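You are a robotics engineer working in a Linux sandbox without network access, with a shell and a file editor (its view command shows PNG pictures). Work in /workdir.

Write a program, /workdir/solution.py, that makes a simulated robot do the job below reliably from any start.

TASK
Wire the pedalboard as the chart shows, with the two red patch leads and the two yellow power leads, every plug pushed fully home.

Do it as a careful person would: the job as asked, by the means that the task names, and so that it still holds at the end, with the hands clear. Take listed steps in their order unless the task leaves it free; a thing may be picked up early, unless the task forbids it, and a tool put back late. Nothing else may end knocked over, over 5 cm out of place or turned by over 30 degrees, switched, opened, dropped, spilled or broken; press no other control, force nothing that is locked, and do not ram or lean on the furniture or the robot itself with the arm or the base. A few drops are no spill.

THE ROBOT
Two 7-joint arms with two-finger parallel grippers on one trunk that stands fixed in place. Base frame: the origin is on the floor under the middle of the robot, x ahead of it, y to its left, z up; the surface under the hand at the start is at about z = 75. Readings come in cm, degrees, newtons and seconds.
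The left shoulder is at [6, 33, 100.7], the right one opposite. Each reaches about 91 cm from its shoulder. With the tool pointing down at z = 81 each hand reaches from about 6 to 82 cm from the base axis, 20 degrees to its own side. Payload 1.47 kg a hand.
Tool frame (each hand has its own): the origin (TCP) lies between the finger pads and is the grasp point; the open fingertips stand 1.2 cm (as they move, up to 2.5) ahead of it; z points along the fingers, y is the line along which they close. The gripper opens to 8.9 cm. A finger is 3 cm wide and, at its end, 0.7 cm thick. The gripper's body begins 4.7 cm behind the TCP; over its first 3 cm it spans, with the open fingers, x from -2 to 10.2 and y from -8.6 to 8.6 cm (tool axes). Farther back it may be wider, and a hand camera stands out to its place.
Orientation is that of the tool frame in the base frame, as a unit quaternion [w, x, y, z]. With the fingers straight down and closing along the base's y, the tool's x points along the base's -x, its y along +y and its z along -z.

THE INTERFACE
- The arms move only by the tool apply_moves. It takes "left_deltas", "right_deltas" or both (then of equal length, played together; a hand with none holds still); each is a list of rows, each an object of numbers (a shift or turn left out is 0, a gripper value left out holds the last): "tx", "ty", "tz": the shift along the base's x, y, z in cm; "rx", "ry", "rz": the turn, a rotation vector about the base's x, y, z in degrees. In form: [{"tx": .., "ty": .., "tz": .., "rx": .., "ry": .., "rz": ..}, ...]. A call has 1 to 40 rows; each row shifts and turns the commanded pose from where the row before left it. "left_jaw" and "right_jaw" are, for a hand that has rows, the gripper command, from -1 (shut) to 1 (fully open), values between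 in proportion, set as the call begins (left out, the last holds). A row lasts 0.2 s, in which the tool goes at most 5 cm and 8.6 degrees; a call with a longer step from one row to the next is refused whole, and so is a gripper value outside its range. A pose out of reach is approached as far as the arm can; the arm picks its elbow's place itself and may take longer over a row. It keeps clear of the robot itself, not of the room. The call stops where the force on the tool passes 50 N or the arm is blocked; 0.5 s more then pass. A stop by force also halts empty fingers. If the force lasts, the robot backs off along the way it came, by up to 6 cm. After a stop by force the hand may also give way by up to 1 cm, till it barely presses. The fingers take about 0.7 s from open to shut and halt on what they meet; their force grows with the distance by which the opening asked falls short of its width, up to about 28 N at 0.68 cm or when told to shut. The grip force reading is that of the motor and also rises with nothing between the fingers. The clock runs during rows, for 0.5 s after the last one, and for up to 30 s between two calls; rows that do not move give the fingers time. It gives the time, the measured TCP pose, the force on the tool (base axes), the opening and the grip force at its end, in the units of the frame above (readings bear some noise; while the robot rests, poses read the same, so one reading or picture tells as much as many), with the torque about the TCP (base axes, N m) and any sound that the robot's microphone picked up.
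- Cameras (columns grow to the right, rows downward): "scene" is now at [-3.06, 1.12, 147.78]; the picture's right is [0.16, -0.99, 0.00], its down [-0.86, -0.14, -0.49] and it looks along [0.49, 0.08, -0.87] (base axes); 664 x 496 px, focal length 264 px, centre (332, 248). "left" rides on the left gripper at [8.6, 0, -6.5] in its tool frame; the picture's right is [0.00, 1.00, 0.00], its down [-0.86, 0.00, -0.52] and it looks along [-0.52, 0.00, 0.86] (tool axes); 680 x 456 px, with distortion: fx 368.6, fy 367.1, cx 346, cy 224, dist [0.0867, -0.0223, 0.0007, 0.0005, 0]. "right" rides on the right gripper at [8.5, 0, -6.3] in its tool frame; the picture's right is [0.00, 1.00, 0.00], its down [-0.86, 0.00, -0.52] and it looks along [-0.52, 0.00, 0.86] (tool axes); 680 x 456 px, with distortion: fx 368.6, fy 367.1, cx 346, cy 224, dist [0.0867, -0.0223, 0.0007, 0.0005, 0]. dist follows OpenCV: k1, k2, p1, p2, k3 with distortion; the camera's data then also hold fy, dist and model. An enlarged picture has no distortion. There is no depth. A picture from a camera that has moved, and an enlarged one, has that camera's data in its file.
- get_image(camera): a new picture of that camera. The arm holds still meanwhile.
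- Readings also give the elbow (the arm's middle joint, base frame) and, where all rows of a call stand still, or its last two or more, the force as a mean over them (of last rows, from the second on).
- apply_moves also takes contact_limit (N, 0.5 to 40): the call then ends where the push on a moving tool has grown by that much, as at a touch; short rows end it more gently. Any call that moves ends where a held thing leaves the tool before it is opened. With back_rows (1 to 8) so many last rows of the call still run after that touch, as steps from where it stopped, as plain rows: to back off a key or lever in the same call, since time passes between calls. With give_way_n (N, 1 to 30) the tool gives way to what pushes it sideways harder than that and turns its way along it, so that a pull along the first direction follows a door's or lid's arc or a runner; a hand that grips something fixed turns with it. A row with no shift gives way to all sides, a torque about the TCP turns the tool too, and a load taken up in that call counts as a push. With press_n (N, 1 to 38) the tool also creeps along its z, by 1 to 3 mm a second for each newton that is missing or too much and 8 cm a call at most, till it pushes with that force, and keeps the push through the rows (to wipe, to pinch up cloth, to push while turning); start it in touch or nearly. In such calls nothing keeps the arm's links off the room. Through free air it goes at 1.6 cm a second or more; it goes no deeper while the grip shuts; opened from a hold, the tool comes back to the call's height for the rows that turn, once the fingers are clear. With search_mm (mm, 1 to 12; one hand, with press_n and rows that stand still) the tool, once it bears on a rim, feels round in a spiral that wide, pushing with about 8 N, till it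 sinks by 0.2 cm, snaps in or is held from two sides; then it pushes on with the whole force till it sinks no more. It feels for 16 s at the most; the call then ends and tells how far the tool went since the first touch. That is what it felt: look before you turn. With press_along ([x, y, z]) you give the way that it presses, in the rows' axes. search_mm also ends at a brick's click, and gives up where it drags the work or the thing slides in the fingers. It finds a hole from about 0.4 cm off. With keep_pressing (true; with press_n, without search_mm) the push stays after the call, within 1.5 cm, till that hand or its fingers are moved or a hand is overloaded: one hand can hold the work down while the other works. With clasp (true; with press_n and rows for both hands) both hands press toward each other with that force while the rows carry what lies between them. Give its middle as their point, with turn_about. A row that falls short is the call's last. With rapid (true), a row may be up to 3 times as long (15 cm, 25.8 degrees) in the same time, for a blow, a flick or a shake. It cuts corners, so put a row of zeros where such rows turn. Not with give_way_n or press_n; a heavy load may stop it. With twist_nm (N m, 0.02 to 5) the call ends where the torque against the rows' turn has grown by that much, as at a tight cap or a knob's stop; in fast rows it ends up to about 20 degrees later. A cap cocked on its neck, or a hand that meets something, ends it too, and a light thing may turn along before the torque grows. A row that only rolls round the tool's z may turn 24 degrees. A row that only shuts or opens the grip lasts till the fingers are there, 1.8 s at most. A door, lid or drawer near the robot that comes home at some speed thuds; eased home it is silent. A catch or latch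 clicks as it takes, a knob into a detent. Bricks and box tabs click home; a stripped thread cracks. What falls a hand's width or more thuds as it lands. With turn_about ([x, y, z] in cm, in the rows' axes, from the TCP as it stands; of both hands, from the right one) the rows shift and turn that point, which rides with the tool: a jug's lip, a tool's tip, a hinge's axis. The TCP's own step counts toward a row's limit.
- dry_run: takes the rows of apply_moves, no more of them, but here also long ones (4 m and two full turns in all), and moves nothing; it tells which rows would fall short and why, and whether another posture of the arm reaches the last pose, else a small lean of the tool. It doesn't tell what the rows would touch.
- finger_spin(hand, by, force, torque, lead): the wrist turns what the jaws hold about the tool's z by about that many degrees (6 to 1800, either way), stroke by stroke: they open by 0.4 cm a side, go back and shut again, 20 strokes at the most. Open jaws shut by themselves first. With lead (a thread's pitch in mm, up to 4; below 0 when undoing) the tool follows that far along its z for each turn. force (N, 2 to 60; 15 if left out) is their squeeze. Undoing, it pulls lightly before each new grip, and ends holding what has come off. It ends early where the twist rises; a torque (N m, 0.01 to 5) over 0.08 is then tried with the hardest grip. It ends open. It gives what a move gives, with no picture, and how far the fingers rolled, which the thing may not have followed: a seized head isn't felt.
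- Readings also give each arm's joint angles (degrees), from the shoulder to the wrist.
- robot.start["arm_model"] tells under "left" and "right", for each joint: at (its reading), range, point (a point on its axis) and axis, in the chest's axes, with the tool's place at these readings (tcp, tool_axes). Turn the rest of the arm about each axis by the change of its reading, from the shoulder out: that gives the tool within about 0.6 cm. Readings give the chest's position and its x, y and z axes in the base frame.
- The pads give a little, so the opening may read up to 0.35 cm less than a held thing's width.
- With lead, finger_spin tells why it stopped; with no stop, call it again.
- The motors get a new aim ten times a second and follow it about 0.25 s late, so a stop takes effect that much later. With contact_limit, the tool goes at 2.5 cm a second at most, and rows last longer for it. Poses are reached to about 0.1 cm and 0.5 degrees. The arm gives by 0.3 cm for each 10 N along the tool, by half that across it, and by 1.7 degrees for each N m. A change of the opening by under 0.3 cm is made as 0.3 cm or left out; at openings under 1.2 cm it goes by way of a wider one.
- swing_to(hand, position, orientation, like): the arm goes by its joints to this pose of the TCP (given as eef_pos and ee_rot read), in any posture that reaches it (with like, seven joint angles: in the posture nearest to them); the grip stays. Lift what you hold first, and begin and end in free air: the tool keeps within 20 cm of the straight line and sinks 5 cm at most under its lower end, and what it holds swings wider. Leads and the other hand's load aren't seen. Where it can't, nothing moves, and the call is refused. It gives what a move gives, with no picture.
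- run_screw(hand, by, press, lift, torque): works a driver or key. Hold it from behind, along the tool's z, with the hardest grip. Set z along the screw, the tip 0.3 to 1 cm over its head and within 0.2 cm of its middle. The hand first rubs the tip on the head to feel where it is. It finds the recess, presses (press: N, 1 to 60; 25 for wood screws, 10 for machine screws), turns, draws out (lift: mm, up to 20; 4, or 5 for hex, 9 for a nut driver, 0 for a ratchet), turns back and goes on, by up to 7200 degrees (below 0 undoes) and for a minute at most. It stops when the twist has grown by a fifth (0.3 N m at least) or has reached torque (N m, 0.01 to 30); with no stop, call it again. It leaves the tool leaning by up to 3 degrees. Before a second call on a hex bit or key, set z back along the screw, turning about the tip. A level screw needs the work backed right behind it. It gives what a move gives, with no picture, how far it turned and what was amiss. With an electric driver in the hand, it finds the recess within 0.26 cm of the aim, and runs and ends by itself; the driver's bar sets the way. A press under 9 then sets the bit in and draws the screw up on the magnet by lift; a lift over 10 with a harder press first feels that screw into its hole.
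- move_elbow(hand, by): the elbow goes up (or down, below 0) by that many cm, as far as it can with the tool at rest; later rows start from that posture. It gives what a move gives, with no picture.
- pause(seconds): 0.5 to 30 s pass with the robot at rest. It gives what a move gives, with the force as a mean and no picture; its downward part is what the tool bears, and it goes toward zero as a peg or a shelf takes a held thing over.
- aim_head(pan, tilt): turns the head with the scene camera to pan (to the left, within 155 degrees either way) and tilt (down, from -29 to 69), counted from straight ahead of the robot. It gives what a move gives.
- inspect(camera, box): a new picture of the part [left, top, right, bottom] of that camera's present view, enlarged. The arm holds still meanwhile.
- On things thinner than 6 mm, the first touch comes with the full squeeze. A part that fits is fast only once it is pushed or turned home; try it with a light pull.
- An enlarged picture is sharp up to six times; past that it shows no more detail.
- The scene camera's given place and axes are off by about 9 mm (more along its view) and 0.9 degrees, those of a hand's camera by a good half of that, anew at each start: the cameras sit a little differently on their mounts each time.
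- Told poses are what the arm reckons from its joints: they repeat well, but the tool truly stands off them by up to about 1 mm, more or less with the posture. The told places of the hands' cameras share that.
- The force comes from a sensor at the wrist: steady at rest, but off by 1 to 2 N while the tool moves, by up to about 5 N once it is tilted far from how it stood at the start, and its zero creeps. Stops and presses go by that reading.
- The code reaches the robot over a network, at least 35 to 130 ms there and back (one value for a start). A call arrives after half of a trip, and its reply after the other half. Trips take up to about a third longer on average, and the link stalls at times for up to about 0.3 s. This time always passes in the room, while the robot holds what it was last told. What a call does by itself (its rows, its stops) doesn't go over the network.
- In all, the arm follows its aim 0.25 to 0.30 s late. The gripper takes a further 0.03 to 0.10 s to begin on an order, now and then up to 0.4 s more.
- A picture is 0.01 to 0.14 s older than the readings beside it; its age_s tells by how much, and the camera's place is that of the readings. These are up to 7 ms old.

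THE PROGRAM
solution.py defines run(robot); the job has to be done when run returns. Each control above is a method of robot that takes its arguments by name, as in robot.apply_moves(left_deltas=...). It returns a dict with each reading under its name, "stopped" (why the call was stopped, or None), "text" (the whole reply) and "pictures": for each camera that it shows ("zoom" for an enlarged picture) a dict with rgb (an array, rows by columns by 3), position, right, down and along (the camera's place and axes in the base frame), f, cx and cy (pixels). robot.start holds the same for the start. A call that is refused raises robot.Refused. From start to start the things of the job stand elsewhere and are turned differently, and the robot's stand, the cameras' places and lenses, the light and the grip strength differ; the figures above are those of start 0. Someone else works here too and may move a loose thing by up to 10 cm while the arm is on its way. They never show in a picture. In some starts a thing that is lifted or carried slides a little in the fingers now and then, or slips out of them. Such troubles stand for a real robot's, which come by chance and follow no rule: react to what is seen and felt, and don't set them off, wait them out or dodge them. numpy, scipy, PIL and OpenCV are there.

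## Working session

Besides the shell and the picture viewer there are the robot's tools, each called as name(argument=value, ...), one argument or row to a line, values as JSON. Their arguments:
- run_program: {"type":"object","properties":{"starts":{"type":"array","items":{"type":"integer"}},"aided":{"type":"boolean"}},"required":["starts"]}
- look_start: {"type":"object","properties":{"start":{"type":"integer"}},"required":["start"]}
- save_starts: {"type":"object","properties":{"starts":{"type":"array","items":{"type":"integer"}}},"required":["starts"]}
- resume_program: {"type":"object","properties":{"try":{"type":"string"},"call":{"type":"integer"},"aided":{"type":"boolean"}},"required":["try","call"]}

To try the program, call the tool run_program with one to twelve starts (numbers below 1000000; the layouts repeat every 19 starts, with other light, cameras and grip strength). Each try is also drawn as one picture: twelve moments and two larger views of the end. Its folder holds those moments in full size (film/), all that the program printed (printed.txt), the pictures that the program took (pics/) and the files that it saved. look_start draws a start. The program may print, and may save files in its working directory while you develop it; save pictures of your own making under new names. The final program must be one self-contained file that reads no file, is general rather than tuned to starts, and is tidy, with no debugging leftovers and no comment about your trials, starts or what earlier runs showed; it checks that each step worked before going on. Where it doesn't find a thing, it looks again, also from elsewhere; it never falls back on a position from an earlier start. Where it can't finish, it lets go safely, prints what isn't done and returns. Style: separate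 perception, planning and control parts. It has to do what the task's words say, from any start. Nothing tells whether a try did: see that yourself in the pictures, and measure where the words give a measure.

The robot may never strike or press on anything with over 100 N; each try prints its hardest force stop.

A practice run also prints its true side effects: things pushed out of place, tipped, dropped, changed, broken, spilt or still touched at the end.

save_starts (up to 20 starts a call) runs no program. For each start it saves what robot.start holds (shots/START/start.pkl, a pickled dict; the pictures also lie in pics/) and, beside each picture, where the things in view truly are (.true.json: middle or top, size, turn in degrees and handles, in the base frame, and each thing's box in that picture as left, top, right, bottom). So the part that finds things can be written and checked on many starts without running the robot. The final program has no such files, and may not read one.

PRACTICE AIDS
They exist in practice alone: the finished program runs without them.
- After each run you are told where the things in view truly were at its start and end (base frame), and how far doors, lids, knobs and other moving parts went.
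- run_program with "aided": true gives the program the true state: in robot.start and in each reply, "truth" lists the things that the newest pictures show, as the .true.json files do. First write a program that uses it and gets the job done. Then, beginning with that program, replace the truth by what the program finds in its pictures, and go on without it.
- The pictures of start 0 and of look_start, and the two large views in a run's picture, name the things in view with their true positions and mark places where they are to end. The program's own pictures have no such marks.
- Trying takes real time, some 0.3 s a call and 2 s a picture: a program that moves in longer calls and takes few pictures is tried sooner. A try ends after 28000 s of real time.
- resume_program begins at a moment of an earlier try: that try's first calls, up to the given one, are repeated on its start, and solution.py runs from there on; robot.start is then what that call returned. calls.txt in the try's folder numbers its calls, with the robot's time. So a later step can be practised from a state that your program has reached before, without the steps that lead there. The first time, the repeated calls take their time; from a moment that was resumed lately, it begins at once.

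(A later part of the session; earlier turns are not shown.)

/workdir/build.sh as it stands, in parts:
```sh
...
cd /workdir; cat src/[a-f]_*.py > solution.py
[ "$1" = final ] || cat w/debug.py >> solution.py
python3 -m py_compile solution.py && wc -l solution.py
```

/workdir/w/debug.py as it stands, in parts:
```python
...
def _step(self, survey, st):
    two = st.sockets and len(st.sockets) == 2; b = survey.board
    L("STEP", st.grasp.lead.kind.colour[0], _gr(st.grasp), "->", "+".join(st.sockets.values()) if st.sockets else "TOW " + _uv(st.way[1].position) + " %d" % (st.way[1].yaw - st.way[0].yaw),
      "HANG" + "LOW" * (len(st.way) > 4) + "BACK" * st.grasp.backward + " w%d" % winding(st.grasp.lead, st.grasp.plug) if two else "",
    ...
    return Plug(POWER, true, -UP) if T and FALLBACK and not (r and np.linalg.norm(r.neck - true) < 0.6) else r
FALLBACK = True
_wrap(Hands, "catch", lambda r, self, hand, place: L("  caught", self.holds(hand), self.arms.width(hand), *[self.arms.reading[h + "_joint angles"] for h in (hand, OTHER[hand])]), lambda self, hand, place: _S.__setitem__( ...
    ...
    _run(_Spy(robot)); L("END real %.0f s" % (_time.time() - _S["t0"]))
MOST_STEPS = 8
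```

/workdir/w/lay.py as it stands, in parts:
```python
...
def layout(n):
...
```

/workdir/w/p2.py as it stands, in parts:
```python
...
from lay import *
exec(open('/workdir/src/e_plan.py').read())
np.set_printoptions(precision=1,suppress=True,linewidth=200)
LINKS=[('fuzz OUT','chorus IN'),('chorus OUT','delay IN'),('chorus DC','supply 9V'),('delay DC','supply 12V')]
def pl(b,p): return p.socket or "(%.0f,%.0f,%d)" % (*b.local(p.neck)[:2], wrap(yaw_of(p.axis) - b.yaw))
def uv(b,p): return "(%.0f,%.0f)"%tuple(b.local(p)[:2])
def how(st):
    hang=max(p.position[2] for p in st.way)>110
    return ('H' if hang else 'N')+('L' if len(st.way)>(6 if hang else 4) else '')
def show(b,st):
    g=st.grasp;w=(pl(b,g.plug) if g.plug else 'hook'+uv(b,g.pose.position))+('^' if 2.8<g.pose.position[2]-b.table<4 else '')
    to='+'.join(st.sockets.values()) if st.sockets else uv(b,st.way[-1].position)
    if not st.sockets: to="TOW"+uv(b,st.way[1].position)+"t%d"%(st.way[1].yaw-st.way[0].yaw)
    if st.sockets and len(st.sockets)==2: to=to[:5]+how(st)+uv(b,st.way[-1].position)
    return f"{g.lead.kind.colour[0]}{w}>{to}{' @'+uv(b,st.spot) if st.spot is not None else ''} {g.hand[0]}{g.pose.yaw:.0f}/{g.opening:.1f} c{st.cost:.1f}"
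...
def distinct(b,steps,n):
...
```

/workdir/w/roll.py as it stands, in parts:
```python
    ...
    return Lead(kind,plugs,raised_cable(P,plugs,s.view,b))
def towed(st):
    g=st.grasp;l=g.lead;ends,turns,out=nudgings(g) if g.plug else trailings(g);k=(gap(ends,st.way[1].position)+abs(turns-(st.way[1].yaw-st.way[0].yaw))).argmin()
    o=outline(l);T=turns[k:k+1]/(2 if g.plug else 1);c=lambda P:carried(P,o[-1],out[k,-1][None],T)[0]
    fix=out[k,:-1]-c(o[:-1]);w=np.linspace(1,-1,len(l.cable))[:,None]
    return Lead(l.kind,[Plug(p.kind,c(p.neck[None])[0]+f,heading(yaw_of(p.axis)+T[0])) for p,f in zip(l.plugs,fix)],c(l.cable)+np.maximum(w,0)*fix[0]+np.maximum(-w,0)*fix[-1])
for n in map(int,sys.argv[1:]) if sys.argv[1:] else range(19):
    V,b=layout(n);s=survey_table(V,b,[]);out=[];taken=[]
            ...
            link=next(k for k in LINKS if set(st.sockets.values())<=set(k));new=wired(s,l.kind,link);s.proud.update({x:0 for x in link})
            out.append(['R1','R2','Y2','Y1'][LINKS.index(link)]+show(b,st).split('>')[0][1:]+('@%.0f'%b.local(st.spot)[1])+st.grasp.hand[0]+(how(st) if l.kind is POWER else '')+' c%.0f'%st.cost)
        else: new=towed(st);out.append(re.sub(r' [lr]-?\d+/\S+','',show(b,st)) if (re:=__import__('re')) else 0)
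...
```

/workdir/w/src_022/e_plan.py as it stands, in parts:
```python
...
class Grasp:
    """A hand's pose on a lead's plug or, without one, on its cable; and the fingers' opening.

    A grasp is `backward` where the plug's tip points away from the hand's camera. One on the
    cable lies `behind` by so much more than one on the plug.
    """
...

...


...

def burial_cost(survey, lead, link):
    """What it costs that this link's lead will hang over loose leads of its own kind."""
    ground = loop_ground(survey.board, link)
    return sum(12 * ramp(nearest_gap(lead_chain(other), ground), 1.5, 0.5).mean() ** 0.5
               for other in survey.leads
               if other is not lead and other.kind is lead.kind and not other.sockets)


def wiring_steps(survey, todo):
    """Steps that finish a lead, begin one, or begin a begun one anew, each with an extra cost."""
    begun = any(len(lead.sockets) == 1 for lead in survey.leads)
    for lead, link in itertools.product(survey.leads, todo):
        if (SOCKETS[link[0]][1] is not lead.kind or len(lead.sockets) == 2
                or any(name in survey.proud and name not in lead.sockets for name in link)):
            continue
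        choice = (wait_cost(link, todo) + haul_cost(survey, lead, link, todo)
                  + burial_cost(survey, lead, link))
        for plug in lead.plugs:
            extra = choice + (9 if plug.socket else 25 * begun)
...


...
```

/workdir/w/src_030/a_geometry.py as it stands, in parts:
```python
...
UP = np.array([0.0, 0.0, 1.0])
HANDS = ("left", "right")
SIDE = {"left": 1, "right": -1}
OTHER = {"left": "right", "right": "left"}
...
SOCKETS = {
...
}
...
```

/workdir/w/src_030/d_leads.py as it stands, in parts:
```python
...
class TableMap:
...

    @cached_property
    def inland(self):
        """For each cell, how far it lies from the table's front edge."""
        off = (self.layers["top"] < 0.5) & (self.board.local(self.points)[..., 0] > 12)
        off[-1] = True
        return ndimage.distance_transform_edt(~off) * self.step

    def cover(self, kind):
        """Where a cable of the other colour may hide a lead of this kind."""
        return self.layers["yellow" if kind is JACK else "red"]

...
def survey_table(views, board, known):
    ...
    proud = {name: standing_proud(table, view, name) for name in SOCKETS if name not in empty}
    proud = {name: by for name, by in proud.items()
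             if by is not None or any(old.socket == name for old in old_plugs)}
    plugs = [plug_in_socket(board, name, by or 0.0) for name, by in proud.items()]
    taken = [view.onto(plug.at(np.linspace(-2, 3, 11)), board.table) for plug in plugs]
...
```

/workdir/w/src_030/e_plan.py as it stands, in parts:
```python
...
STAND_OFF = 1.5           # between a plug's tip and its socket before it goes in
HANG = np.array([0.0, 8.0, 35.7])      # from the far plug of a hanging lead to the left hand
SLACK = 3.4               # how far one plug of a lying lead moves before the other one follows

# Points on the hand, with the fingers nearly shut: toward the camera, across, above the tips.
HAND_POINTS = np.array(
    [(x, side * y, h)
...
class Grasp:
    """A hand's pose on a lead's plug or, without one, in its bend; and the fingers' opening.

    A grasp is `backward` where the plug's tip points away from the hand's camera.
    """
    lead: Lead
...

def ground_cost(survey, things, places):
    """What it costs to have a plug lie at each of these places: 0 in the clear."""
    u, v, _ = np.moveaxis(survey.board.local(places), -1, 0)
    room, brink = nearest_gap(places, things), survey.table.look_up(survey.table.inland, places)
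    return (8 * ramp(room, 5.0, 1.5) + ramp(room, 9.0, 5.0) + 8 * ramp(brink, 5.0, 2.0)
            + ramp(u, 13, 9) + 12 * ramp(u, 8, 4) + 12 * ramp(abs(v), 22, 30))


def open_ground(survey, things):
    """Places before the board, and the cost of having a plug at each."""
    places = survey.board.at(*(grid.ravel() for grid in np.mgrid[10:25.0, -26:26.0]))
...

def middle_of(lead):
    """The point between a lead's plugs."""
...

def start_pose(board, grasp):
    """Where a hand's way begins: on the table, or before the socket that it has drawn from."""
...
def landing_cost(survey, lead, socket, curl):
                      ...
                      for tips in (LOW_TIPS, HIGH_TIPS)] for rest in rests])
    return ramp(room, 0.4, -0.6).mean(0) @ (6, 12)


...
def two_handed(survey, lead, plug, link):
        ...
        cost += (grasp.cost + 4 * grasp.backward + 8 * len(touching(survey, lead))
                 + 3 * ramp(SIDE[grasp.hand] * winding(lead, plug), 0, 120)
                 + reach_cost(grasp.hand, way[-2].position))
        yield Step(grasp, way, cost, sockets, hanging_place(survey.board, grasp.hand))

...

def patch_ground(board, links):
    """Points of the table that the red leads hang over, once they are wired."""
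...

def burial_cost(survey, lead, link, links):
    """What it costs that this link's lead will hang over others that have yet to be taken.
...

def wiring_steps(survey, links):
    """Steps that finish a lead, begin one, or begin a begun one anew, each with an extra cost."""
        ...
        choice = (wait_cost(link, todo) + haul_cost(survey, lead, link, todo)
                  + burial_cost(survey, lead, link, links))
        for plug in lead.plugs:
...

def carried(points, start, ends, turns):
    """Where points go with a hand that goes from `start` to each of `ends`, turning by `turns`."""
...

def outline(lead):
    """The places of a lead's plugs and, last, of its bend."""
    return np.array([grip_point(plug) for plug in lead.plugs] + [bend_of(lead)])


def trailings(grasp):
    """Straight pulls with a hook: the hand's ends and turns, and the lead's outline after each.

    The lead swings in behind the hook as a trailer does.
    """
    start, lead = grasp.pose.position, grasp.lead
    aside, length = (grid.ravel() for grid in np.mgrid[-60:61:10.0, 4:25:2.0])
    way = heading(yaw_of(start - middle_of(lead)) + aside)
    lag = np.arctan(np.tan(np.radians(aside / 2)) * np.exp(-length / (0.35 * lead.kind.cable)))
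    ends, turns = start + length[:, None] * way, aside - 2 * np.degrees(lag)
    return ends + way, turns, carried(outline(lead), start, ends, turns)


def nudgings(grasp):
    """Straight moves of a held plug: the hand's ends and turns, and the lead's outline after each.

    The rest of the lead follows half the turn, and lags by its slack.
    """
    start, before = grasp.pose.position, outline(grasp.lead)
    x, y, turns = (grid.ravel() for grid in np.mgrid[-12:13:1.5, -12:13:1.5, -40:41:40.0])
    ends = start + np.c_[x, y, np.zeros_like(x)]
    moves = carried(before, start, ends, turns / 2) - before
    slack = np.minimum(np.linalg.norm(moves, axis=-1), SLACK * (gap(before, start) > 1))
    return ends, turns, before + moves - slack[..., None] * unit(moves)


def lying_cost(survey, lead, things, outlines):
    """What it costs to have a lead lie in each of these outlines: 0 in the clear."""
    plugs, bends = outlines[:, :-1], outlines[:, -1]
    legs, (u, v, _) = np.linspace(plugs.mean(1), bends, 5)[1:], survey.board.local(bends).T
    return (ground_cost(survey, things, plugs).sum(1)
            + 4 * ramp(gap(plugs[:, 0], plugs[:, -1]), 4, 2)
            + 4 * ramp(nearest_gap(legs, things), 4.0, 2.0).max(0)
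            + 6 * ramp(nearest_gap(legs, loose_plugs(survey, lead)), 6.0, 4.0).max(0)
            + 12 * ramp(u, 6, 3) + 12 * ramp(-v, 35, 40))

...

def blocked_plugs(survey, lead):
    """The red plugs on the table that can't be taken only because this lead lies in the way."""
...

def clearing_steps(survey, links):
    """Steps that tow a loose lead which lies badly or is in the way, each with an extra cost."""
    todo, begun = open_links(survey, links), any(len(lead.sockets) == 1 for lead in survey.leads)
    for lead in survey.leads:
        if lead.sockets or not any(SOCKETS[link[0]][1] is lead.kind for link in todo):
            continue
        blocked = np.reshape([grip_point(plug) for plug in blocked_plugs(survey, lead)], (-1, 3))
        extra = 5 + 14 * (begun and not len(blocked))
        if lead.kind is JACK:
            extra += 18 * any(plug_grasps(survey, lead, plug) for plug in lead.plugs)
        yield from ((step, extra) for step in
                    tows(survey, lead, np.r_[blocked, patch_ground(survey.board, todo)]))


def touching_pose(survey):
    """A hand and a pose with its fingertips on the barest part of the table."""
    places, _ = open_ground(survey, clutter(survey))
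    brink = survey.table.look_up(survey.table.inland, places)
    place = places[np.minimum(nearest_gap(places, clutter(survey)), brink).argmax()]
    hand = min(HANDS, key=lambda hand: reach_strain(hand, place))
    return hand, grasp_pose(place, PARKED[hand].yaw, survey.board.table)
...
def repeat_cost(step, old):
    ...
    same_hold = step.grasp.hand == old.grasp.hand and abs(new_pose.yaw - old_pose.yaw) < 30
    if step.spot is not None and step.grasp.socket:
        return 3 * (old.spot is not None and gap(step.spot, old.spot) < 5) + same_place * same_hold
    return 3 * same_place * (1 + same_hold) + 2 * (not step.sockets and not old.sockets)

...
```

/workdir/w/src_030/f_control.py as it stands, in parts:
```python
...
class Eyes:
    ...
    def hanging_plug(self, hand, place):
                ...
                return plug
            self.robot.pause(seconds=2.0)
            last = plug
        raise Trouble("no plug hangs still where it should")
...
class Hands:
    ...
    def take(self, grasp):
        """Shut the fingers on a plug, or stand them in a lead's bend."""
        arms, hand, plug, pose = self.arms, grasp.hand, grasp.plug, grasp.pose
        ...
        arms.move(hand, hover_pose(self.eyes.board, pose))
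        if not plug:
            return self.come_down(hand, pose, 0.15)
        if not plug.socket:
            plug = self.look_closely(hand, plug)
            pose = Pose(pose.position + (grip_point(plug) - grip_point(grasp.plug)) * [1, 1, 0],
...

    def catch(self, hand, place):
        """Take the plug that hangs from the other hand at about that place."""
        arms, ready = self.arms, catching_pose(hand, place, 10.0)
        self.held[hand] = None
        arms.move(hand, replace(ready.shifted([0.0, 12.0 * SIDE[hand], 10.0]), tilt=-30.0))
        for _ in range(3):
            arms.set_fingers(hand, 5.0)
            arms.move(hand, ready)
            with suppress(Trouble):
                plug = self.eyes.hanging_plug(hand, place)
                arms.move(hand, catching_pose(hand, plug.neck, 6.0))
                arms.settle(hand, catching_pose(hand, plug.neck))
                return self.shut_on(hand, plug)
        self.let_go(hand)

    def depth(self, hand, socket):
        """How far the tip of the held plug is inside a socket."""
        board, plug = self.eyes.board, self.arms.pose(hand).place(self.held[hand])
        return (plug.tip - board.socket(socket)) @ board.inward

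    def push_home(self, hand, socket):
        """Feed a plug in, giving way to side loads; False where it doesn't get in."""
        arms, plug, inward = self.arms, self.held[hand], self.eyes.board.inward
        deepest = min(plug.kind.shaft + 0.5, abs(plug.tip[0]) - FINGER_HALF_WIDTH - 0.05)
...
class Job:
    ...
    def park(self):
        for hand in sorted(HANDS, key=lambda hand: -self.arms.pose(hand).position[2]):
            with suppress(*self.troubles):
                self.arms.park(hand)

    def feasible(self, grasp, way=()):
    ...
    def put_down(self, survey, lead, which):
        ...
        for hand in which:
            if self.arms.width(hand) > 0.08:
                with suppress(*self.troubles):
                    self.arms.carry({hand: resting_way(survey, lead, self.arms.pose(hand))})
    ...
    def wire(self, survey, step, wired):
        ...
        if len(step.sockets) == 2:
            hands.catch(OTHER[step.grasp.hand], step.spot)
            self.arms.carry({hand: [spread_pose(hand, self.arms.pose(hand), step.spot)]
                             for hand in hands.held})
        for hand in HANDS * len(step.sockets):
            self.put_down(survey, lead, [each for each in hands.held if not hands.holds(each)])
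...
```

View /workdir/w/t.png

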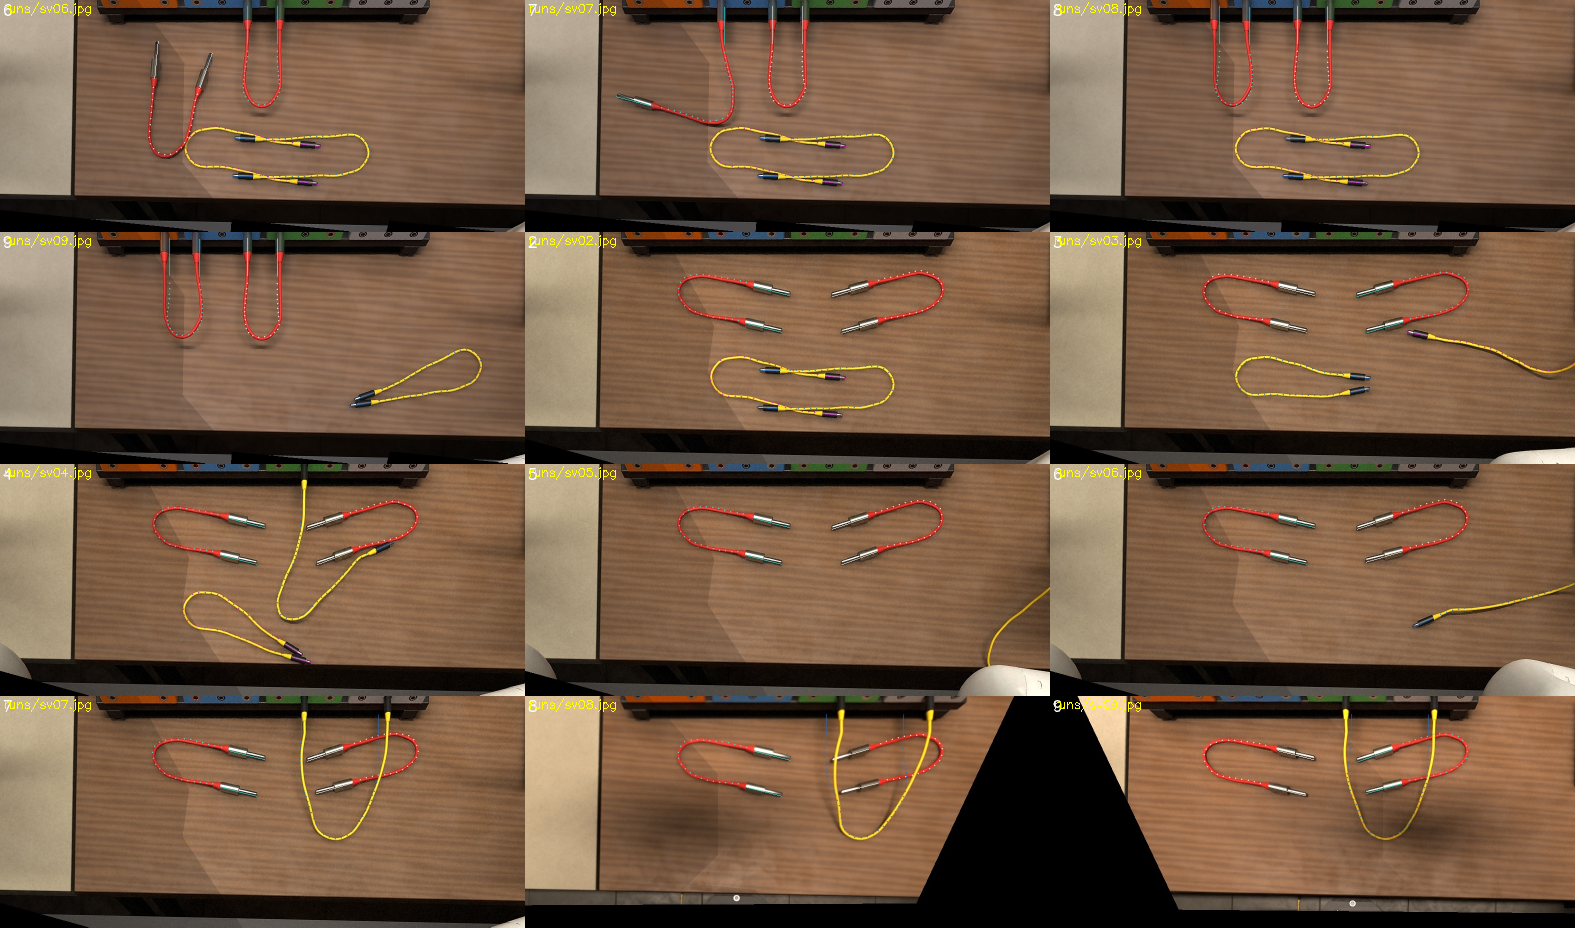

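```bash
cd /workdir && python3 - <<'EOF'
import re
p='src/e_plan.py'; s=open(p).read()
def cut(s,a,b,new):
    i=s.index(a); j=s.index(b,i); return s[:i]+new+s[j:]
def rep(s,a,b):
    assert s.count(a)==1,(a,s.count(a)); return s.replace(a,b)
s=rep(s,"HANG = np.array([0.0, 8.0, 35.7])","HANG = np.array([0.0, 7.0, 36.0])")
s=cut(s,"SLACK = 3.4","\n# Points on the hand","")
s=rep(s,'''    """A hand's pose on a lead's plug or, without one, in its bend; and the fingers' opening.

    A grasp is `backward` where the plug's tip points away from the hand's camera.
    """''','''    """A hand's pose on a lead's plug or, without one, on its cable; and the fingers' opening.

    A grasp is `backward` where the plug's tip points away from the hand's camera.
    """''')
s=cut(s,"def ground_cost(","def open_ground(",'''def ground_cost(survey, things, places):
    """What it costs to have a plug lie at each of these places: 0 in the clear."""
    u, v, _ = np.moveaxis(survey.board.local(places), -1, 0)
    room = nearest_gap(places, things)
    return (12 * ramp(room, 3.6, 1.6) + 3 * ramp(room, 8.0, 3.0) + ramp(u, 13, 9)
            + 12 * ramp(u, 8, 4) + 12 * ramp(abs(v), 22, 30)
            + 8 * ramp(survey.table.inland(places), 6.0, 2.0))


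''')
s=cut(s,"def middle_of(","def start_pose(",'''def firm(survey, grasp):
    """Whether the fingertips reach far enough down a plug's sides to carry it high."""
    return grasp.pose.position[2] - FINGER_REACH < grasp.plug.neck[2] - 0.2


def pinches(survey, lead, index):
    """The ways to pinch a lead's cable at one of its points, which is enough to drag it."""
    point, yaw = lead.cable[index], yaw_of(lead.cable[index + 2] - lead.cable[index - 2])
    room = finger_room(clutter(survey, lead, point, 4.0), point, yaw, 1.4, survey.board.table)
    if room < 0 or survey.table.inland(point) < 1.5:
        return []
    return standing_grasps(survey, lead, None, point, yaw, 0.0, 1.4, 3 + 4 * ramp(room, 1, 0))


''')
s=rep(s,'''    return ramp(room, 0.4, -0.6).mean(0) @ (6, 12)
''','''    cable = board.at(np.linspace(17, 13, 4), place + np.linspace(2, 11, 4) * curl)
    return (ramp(room, 0.4, -0.6).mean(0) @ (6, 12)
            + 7 * ramp(nearest_gap(cable, loose_plugs(survey, lead)).min(), 3.2, 1.8))
''')
s=rep(s,'''                 + 3 * ramp(SIDE[grasp.hand] * winding(lead, plug), 0, 120)
''','''                 + 3 * ramp(SIDE[grasp.hand] * winding(lead, plug), 0, 120)
                 + 30 * (not firm(survey, grasp)) + 3 * ramp(survey.table.inland(plug.neck), 8, 2)
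''')
s=cut(s,"def burial_cost(","def wiring_steps(",'''def burial_cost(survey, lead, link):
    """What it costs that this link's lead will hang over others that have yet to be taken.

    A red loop stays in the air, so a yellow lead beneath needs only one plug that is clear of it.
    """
    ground, cost = loop_ground(survey.board, link), 0.0
    for other in survey.leads:
        if other is lead or other.sockets:
            continue
        if lead.kind is POWER:
            cost += 24 * ramp(nearest_gap(lead_chain(other), ground), 1.5, 0.5).mean() ** 0.5
        elif other.kind is POWER:
            clearest = max(nearest_gap(grip_point(plug), ground) for plug in other.plugs)
            cost += 18 * ramp(clearest, 3.0, 2.0)
    return cost


''')
s=rep(s,"burial_cost(survey, lead, link, links))","burial_cost(survey, lead, link))")
s=cut(s,"def carried(","def blocked_plugs(",'''def outline(lead):
    """Five places along a lead: its plugs, and its cable at each quarter between them."""
    places = lead.cable[np.linspace(0, len(lead.cable) - 1, 5).astype(int)]
    places[[0, -1][:len(lead.plugs)]] = [grip_point(plug) for plug in lead.plugs]
    return places


def dragged(lead, point, moves):
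    """A lead's outline after each of these straight moves of a hand that holds it at a point.

    What lies near the hand goes with it, and the rest trails as a chain of rods does.
    """
    before, held = outline(lead), 4 * gap(lead.cable, point).argmin() / (len(lead.cable) - 1)
    after = np.tile(before, (len(moves), 1, 1))
    for share, k in itertools.product(np.linspace(0, 1, 9), np.argsort(abs(np.arange(5) - held))):
        if abs(k - held) < 0.8:
            after[:, k] = before[k] + share * moves
        else:
            leader = k + int(np.sign(held - k))
            rod = gap(before[k], before[leader]) * unit(after[:, k] - after[:, leader])
            after[:, k] = after[:, leader] + rod
    return after


def lying_cost(survey, lead, things, outlines):
    """What it costs to have a lead dragged into each of these outlines: 0 in the clear.

    One plug has to be fit to take; neither may stray over the table's edge or onto other leads.
    """
    plugs, travel = outlines[:, [0, -1]], gap(outlines, outline(lead))
    other_legs = np.linspace(outlines[:, [-1, 0]], outlines[:, [-2, 1]], 6)
    crowding = 12 * ramp(gap(plugs, other_legs).min(0), 3.6, 1.6)
    stray = 0.2 * travel + 3 * ramp(travel, 0.3, 2.0)
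    falling = ramp(survey.table.inland(outlines) - stray, 2.0, -1.0) * ramp(travel, 0.3, 2.0)
    shoving = ramp(nearest_gap(outlines, clutter(survey, lead)[::2]), 2.5, 1.0)
    return ((ground_cost(survey, things, plugs) + crowding)[:, :len(lead.plugs)].min(1)
            + falling @ (25, 5, 5, 5, 25) + 3 * (shoving * ramp(travel, 1, 4)).sum(1)
            + 3 * len(touching(survey, lead)) * np.minimum(travel.mean(1), 6)
            + 12 * ramp(survey.board.local(outlines)[..., 0].min(1), 3.5, 1.0))


def drags(survey, lead, reserved):
    """The ways to drag a loose lead low over the table, clear of all else and of `reserved`."""
    board, things = survey.board, clutter(survey, lead)[::2, :3]
    bearings, lengths = np.meshgrid(np.arange(0.0, 360.0, 15.0), (2, 3, 4, 6, 8, 10, 12, 15))
    moves = (heading(bearings) * lengths[..., None]).reshape(-1, 3)
    holds = ([plug_grasps(survey, lead, plug) for plug in lead.plugs]
             + [pinches(survey, lead, index) for index in range(6, len(lead.cable) - 6, 4)])
    for grasps in filter(None, holds):
        grasp = min(grasps, key=lambda each: each.cost)
        start = grasp.pose.shifted(0.3 * UP)
        ends = start.position + moves
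        track = np.linspace(start.position, ends, 7)[2:]
        costs = (lying_cost(survey, lead, np.r_[things, reserved],
                            dragged(lead, start.position, moves))
                 + 0.3 * lengths.ravel() + 6 * ramp(nearest_gap(track, things), 3.0, 1.0).max(0)
                 + 20 * ramp(survey.table.inland(ends), 4, 2) + reach_cost(grasp.hand, ends))
        end = start.shifted(moves[costs.argmin()])
        if board_clearance(survey, end) > 0.4:
            yield Step(grasp, [start, end], costs.min() + grasp.cost)


def lies_well(survey, lead, reserved):
    """Whether a loose lead has a plug that can be taken, also once `reserved` is taken up."""
    return any(firm(survey, grasp) and nearest_gap(grip_point(plug), reserved) > 3.0
               for plug in lead.plugs for grasp in plug_grasps(survey, lead, plug))


''')
s=cut(s,"def clearing_steps(","def touching_pose(",'''def clearing_steps(survey, links):
    """Steps that drag a loose lead which lies badly or is in the way, each with an extra cost."""
    todo, begun = open_links(survey, links), any(len(lead.sockets) == 1 for lead in survey.leads)
    for lead in survey.leads:
        if lead.sockets or not any(SOCKETS[link[0]][1] is lead.kind for link in todo):
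            continue
        blocked = [grip_point(plug) for plug in blocked_plugs(survey, lead)]
        loops = [point for link in todo if SOCKETS[link[0]][1] is JACK and lead.kind is POWER
                 for point in loop_ground(survey.board, link)]
        reserved = np.reshape(blocked + loops, (-1, 3))
        extra = 3 if blocked else 3 + 14 * begun + 25 * lies_well(survey, lead, reserved)
        yield from ((step, extra) for step in drags(survey, lead, reserved))


''')
s=cut(s,"def patch_ground(","def burial_cost(","")
s=rep(s,'''    brink = survey.table.look_up(survey.table.inland, places)
    place = places[np.minimum(nearest_gap(places, clutter(survey)), brink).argmax()]
''','''    room = np.minimum(nearest_gap(places, clutter(survey)), survey.table.inland(places))
    place = places[room.argmax()]
''')
s=rep(s,'''    if step.spot is not None and step.grasp.socket:
        return 3 * (old.spot is not None and gap(step.spot, old.spot) < 5) + same_place * same_hold
''','''    if step.way and step.grasp.socket:
        return 3 * (old.spot is not None and gap(step.spot, old.spot) < 5) + same_place * same_hold
''')
s=s.replace("def firm(survey, grasp):","def firm(grasp):").replace("firm(survey, grasp)","firm(grasp)")
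open(p,'w').write(s)

p='src/d_leads.py'; s=open(p).read()
s=rep(s,'''    @cached_property
    def inland(self):
        """For each cell, how far it lies from the table's front edge."""
        off = (self.layers["top"] < 0.5) & (self.board.local(self.points)[..., 0] > 12)
        off[-1] = True
        return ndimage.distance_transform_edt(~off) * self.step
''','''    @cached_property
    def _edge_distance(self):
        off = (self.layers["top"] < 0.5) & (self.board.local(self.points)[..., 0] > 12)
        off[-1] = True
        return ndimage.distance_transform_edt(~off) * self.step

    def inland(self, points):
        """How far points lie from the table's front edge."""
        return self.look_up(self._edge_distance, points[None])[0]
''')
open(p,'w').write(s)

p='src/f_control.py'; s=open(p).read()
s=rep(s,'''        """Shut the fingers on a plug, or stand them in a lead's bend."""''','''        """Shut the fingers on a plug or on a cable."""''')
s=rep(s,'''        if not plug:
            return self.come_down(hand, pose, 0.15)
''','''        if not plug:
            self.come_down(hand, pose.shifted(-0.1 * UP), 0.3)
            return arms.set_fingers(hand, 0.0)
''')
s=cut(s,"    def catch(self","    def depth(",'''    def catch(self, hand, place):
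        """Take the plug that hangs from the other hand at about that place."""
        arms = self.arms
        arms.set_fingers(hand, 5.0)
        arms.move(hand, catching_pose(hand, place, 10.0))
        plug = self.eyes.hanging_plug(hand, place)
        arms.move(hand, catching_pose(hand, plug.neck, 6.0))
        arms.settle(hand, catching_pose(hand, plug.neck))
        self.shut_on(hand, plug)

    def take_far_end(self, hand, place):
        """Catch the lead that hangs from the other hand; then both hold it side by side."""
        arms, aside = self.arms, catching_pose(hand, place + [0.0, 12.0 * SIDE[hand], 10.0], 10.0)
        self.held[hand] = None
        arms.move(hand, replace(aside, tilt=-30.0))
        for _ in range(3):
            if self.holds(OTHER[hand]) and not self.holds(hand):
                with suppress(*arms.troubles):
                    self.catch(hand, place)
        if self.holds(hand):
            arms.carry({each: [spread_pose(each, arms.pose(each), place)] for each in HANDS})

''')
s=rep(s,'''            self.robot.pause(seconds=2.0)
''','''            self.arms.reading = self.robot.pause(seconds=2.0)
''')
s=rep(s,'''            if self.arms.width(hand) > 0.08:
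''','''            if 0.08 < self.arms.width(hand) < 2.5:
''')
s=rep(s,'''            hands.catch(OTHER[step.grasp.hand], step.spot)
            self.arms.carry({hand: [spread_pose(hand, self.arms.pose(hand), step.spot)]
                             for hand in hands.held})
''','''            with suppress(*self.troubles):
                hands.take_far_end(OTHER[step.grasp.hand], step.spot)
''')
open(p,'w').write(s)

p='w/p2.py'; s=open(p).read()
s=cut(s,"def how(st)","def show(","def how(st): return 'L'*(len(st.way)>4)+'B'*st.grasp.backward\n")
s=s.replace("'hook'","'pinch'").replace('''+"t%d"%(st.way[1].yaw-st.way[0].yaw)''','').replace("to=to[:5]+how(st)+uv(b,st.way[-1].position)","to=to[:5]+how(st)")
open(p,'w').write(s)
p='w/roll.py'; s=open(p).read()
s=cut(s,"def towed(","for n in map",'''def towed(st):
    l=st.grasp.lead;o=outline(l);d=dragged(l,st.way[0].position,(st.way[1].position-st.way[0].position)[None])[0]-o
    D=np.stack([np.interp(np.linspace(0,4,len(l.cable)),np.arange(5),d[:,k]) for k in range(3)],-1)*[1,1,0]
    return Lead(l.kind,[Plug(p.kind,p.neck+f,p.axis) for p,f in zip(l.plugs,D[[0,-1]])],l.cable+D)
''')
s=s.replace("+('@%.0f'%b.local(st.spot)[1])","+('@%.0f'%b.local(st.spot)[1])*(l.kind is JACK)")
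open(p,'w').write(s)
p='w/debug.py'; s=open(p).read()
s=s.replace('"hook"','"pinch"').replace(''' + " %d" % (st.way[1].yaw - st.way[0].yaw)''','').replace("FALLBACK = True","FALLBACK = False").replace("MOST_STEPS = 8","MOST_STEPS = 14")
open(p,'w').write(s)
EOF
./build.sh && time python3 w/roll.py
```

```text
2122 solution.py
0 R2(11,-5,74)@-17r c1 | Y1(16,6,91)r c3 | Y2(14,23,-88)l c3 | R1(10,14,-92)@29l c0
1 R1(10,14,-101)^@29l c2 | y(10,-2,-96)>TOW(11,-6) c9.5 | R2(10,-15,116)@-21r c10 | Y1(16,-6,88)r c9 | ypinch(16,7)>TOW(20,0) c13.9 | Y2(9,-9,-96)r c15
2 R1(11,7,-104)@29l c0 | R2(10,-14,106)@-21r c4 | y(19,-6,-96)^>TOW(21,-6) c16.5 | Y2(21,-6,-96)l c14 | Y1(18,1,88)r c0
3 R1(9,15,-103)@29l c0 | y(11,3,73)>TOW(11,6) c13.4 | R2(12,-17,72)@-21r c5 | Y1(11,6,73)lL c2 | Y2(21,2,-78)r c1
4 R1(12,15,-83)@29l c1 | y(11,4,89)>TOW(10,6) c12.5 | R2(10,-12,96)^@-21r c5 | Y1(10,5,89)lL c3 | Y2(15,7,-82)l c0
5 R1(13,14,-83)@34l c3 | R2(11,-11,70)^@-21r c16 | Y1(16,-4,116)r c2 | Y2(18,11,-87)l c1
6 R1(10,7,-96)@34l c3 | R2(9,-19,108)@-21r c7 | Y1(18,-2,76)r c2 | Y2(16,7,-126)lL c2
7 R1(6,12,-100)@-4l c3 | R2(10,-12,104)@-21r c10 | Y1(16,-11,75)r c0 | Y2(22,4,-98)r c3
8 R1(9,17,-99)@29l c8 | R2(11,-20,91)@-17r c11 | Y1(15,-7,88)r c0 | Y2(21,13,-115)rL c6
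9 R2(9,-3,95)@-21r c6 | Y1(10,-12,112)r c3 | Y2(15,19,-65)l c3 | R1(9,15,-98)@29l c1
10 R1(12,16,-93)^@29l c3 | y(14,4,-119)>TOW(19,7) c6.0 | R2(13,-12,93)@-17r c13 | Y1(16,-6,91)r c1 | Y2(19,8,-119)lL c5
11 R2(12,-4,76)@-21r c3 | Y1(22,3,57)l c5 | R1(11,13,-100)@34l c6 | Y2(13,20,-117)l c0
12 y(14,4,87)>TOW(18,4) c10.0 | R2(10,-8,84)^@-17r c8 | Y1(18,4,87)lL c6 | R1(10,15,-89)@34l c11 | Y2(12,21,-59)l c0
13 R1(11,18,-68)@29l c9 | y(14,3,106)>TOW(20,3) c10.7 | R2(12,-9,72)^@-21r c6 | Y1(20,3,106)lL c5 | Y2(16,18,-81)l c0
14 R2(9,-9,89)@-17r c5 | Y1(8,-16,105)r c5 | Y2(13,7,-108)l c3 | R1(8,17,-107)@29l c1Traceback (most recent call last):
  File "/workdir/w/roll.py", line 19, in <module>
    st=next_steps(s,LINKS,[],taken)[0];l=st.grasp.lead;taken.append(st)
       ~~~~~~~~~~~~~~~~~~~~~~~~~~~~^^^
IndexError: list index out of range

real	0m56.860s
user	0m56.250s
sys	0m1.104s
```

```bash
cd /workdir && cat > w/d1.py <<'EOF'
import sys; sys.path.insert(0,'/workdir/w')
from p2 import *
for n in map(int,sys.argv[1:]):
    V,b=layout(n);s=survey_table(V,b,[])
    print([(l.kind.colour,[pl(b,p) for p in l.plugs]) for l in s.leads],s.proud)
    print(distinct(b,next_steps(s,LINKS,[],[]),8))
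EOF
python3 w/d1.py 15; python3 w/roll.py 16 17 18
```

```text
[('red', ['delay OUT', '(9,-11,105)']), ('red', ['(10,11,-76)', '(4,13,-74)']), ('yellow', ['(20,-16,89)', '(14,-16,89)']), ('yellow', ['(20,12,-75)', '(15,13,-75)'])] {'delay OUT': np.float64(3.140000000000004)}
rdelay OUT>fuzz OUT @(12,34) l3/2.4 c24.8 | r(10,11,-76)>fuzz OUT @(12,34) l-74/2.8 c27.8 | rdelay OUT>chorus OUT @(12,-17) r3/2.4 c29.0 | r(10,11,-76)>chorus IN @(12,29) l-74/2.8 c29.0 | rdelay OUT>chorus IN @(12,29) l3/2.4 c30.4 | y(14,-16,89)>delay @(19,-4) r92/2.4 c31.0 | rdelay OUT>delay IN @(12,17) l3/2.4 c31.2 | rdelay OUT>chorus OUT @(12,21) l3/2.4 c31.4
16 R1(11,8,-86)@34l c6 | y(17,-4,87)>TOW(19,-3) c7.4 | R2(11,-15,104)^@-17r c9 | Y1(19,-4,87)lL c3 | Y2(18,15,-92)l c1
17 R1(11,16,-87)@29l c1 | R2(11,-6,90)@-17r c5 | Y1(18,-2,99)r c0 | Y2(18,9,-85)l c0
18 R2(9,-5,117)@-17r c2 | R1(9,15,-107)@34l c3 | Y1(16,-14,97)r c0 | Y2(15,6,-95)l c0
```

```bash
cd /workdir && python3 - <<'EOF'
p='src/d_leads.py'; s=open(p).read()
a='''    proud = {name: by for name, by in proud.items()
             if by is not None or any(old.socket == name for old in old_plugs)}
'''
b='''    proud = {name: by for name, by in proud.items() if any(old.socket == name for old in old_plugs)
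             or (by is not None and -0.4 < by < 0.7 * SOCKETS[name][1].shaft)}
'''
assert a in s; open(p,'w').write(s.replace(a,b))
EOF
./build.sh && python3 w/roll.py 15
```

```text
2122 solution.py
15 R1(10,11,-76)@34l c3 | R2(9,-11,105)@-17r c8 | Y1(14,-16,89)r c0 | Y2(20,12,-75)r c3
```

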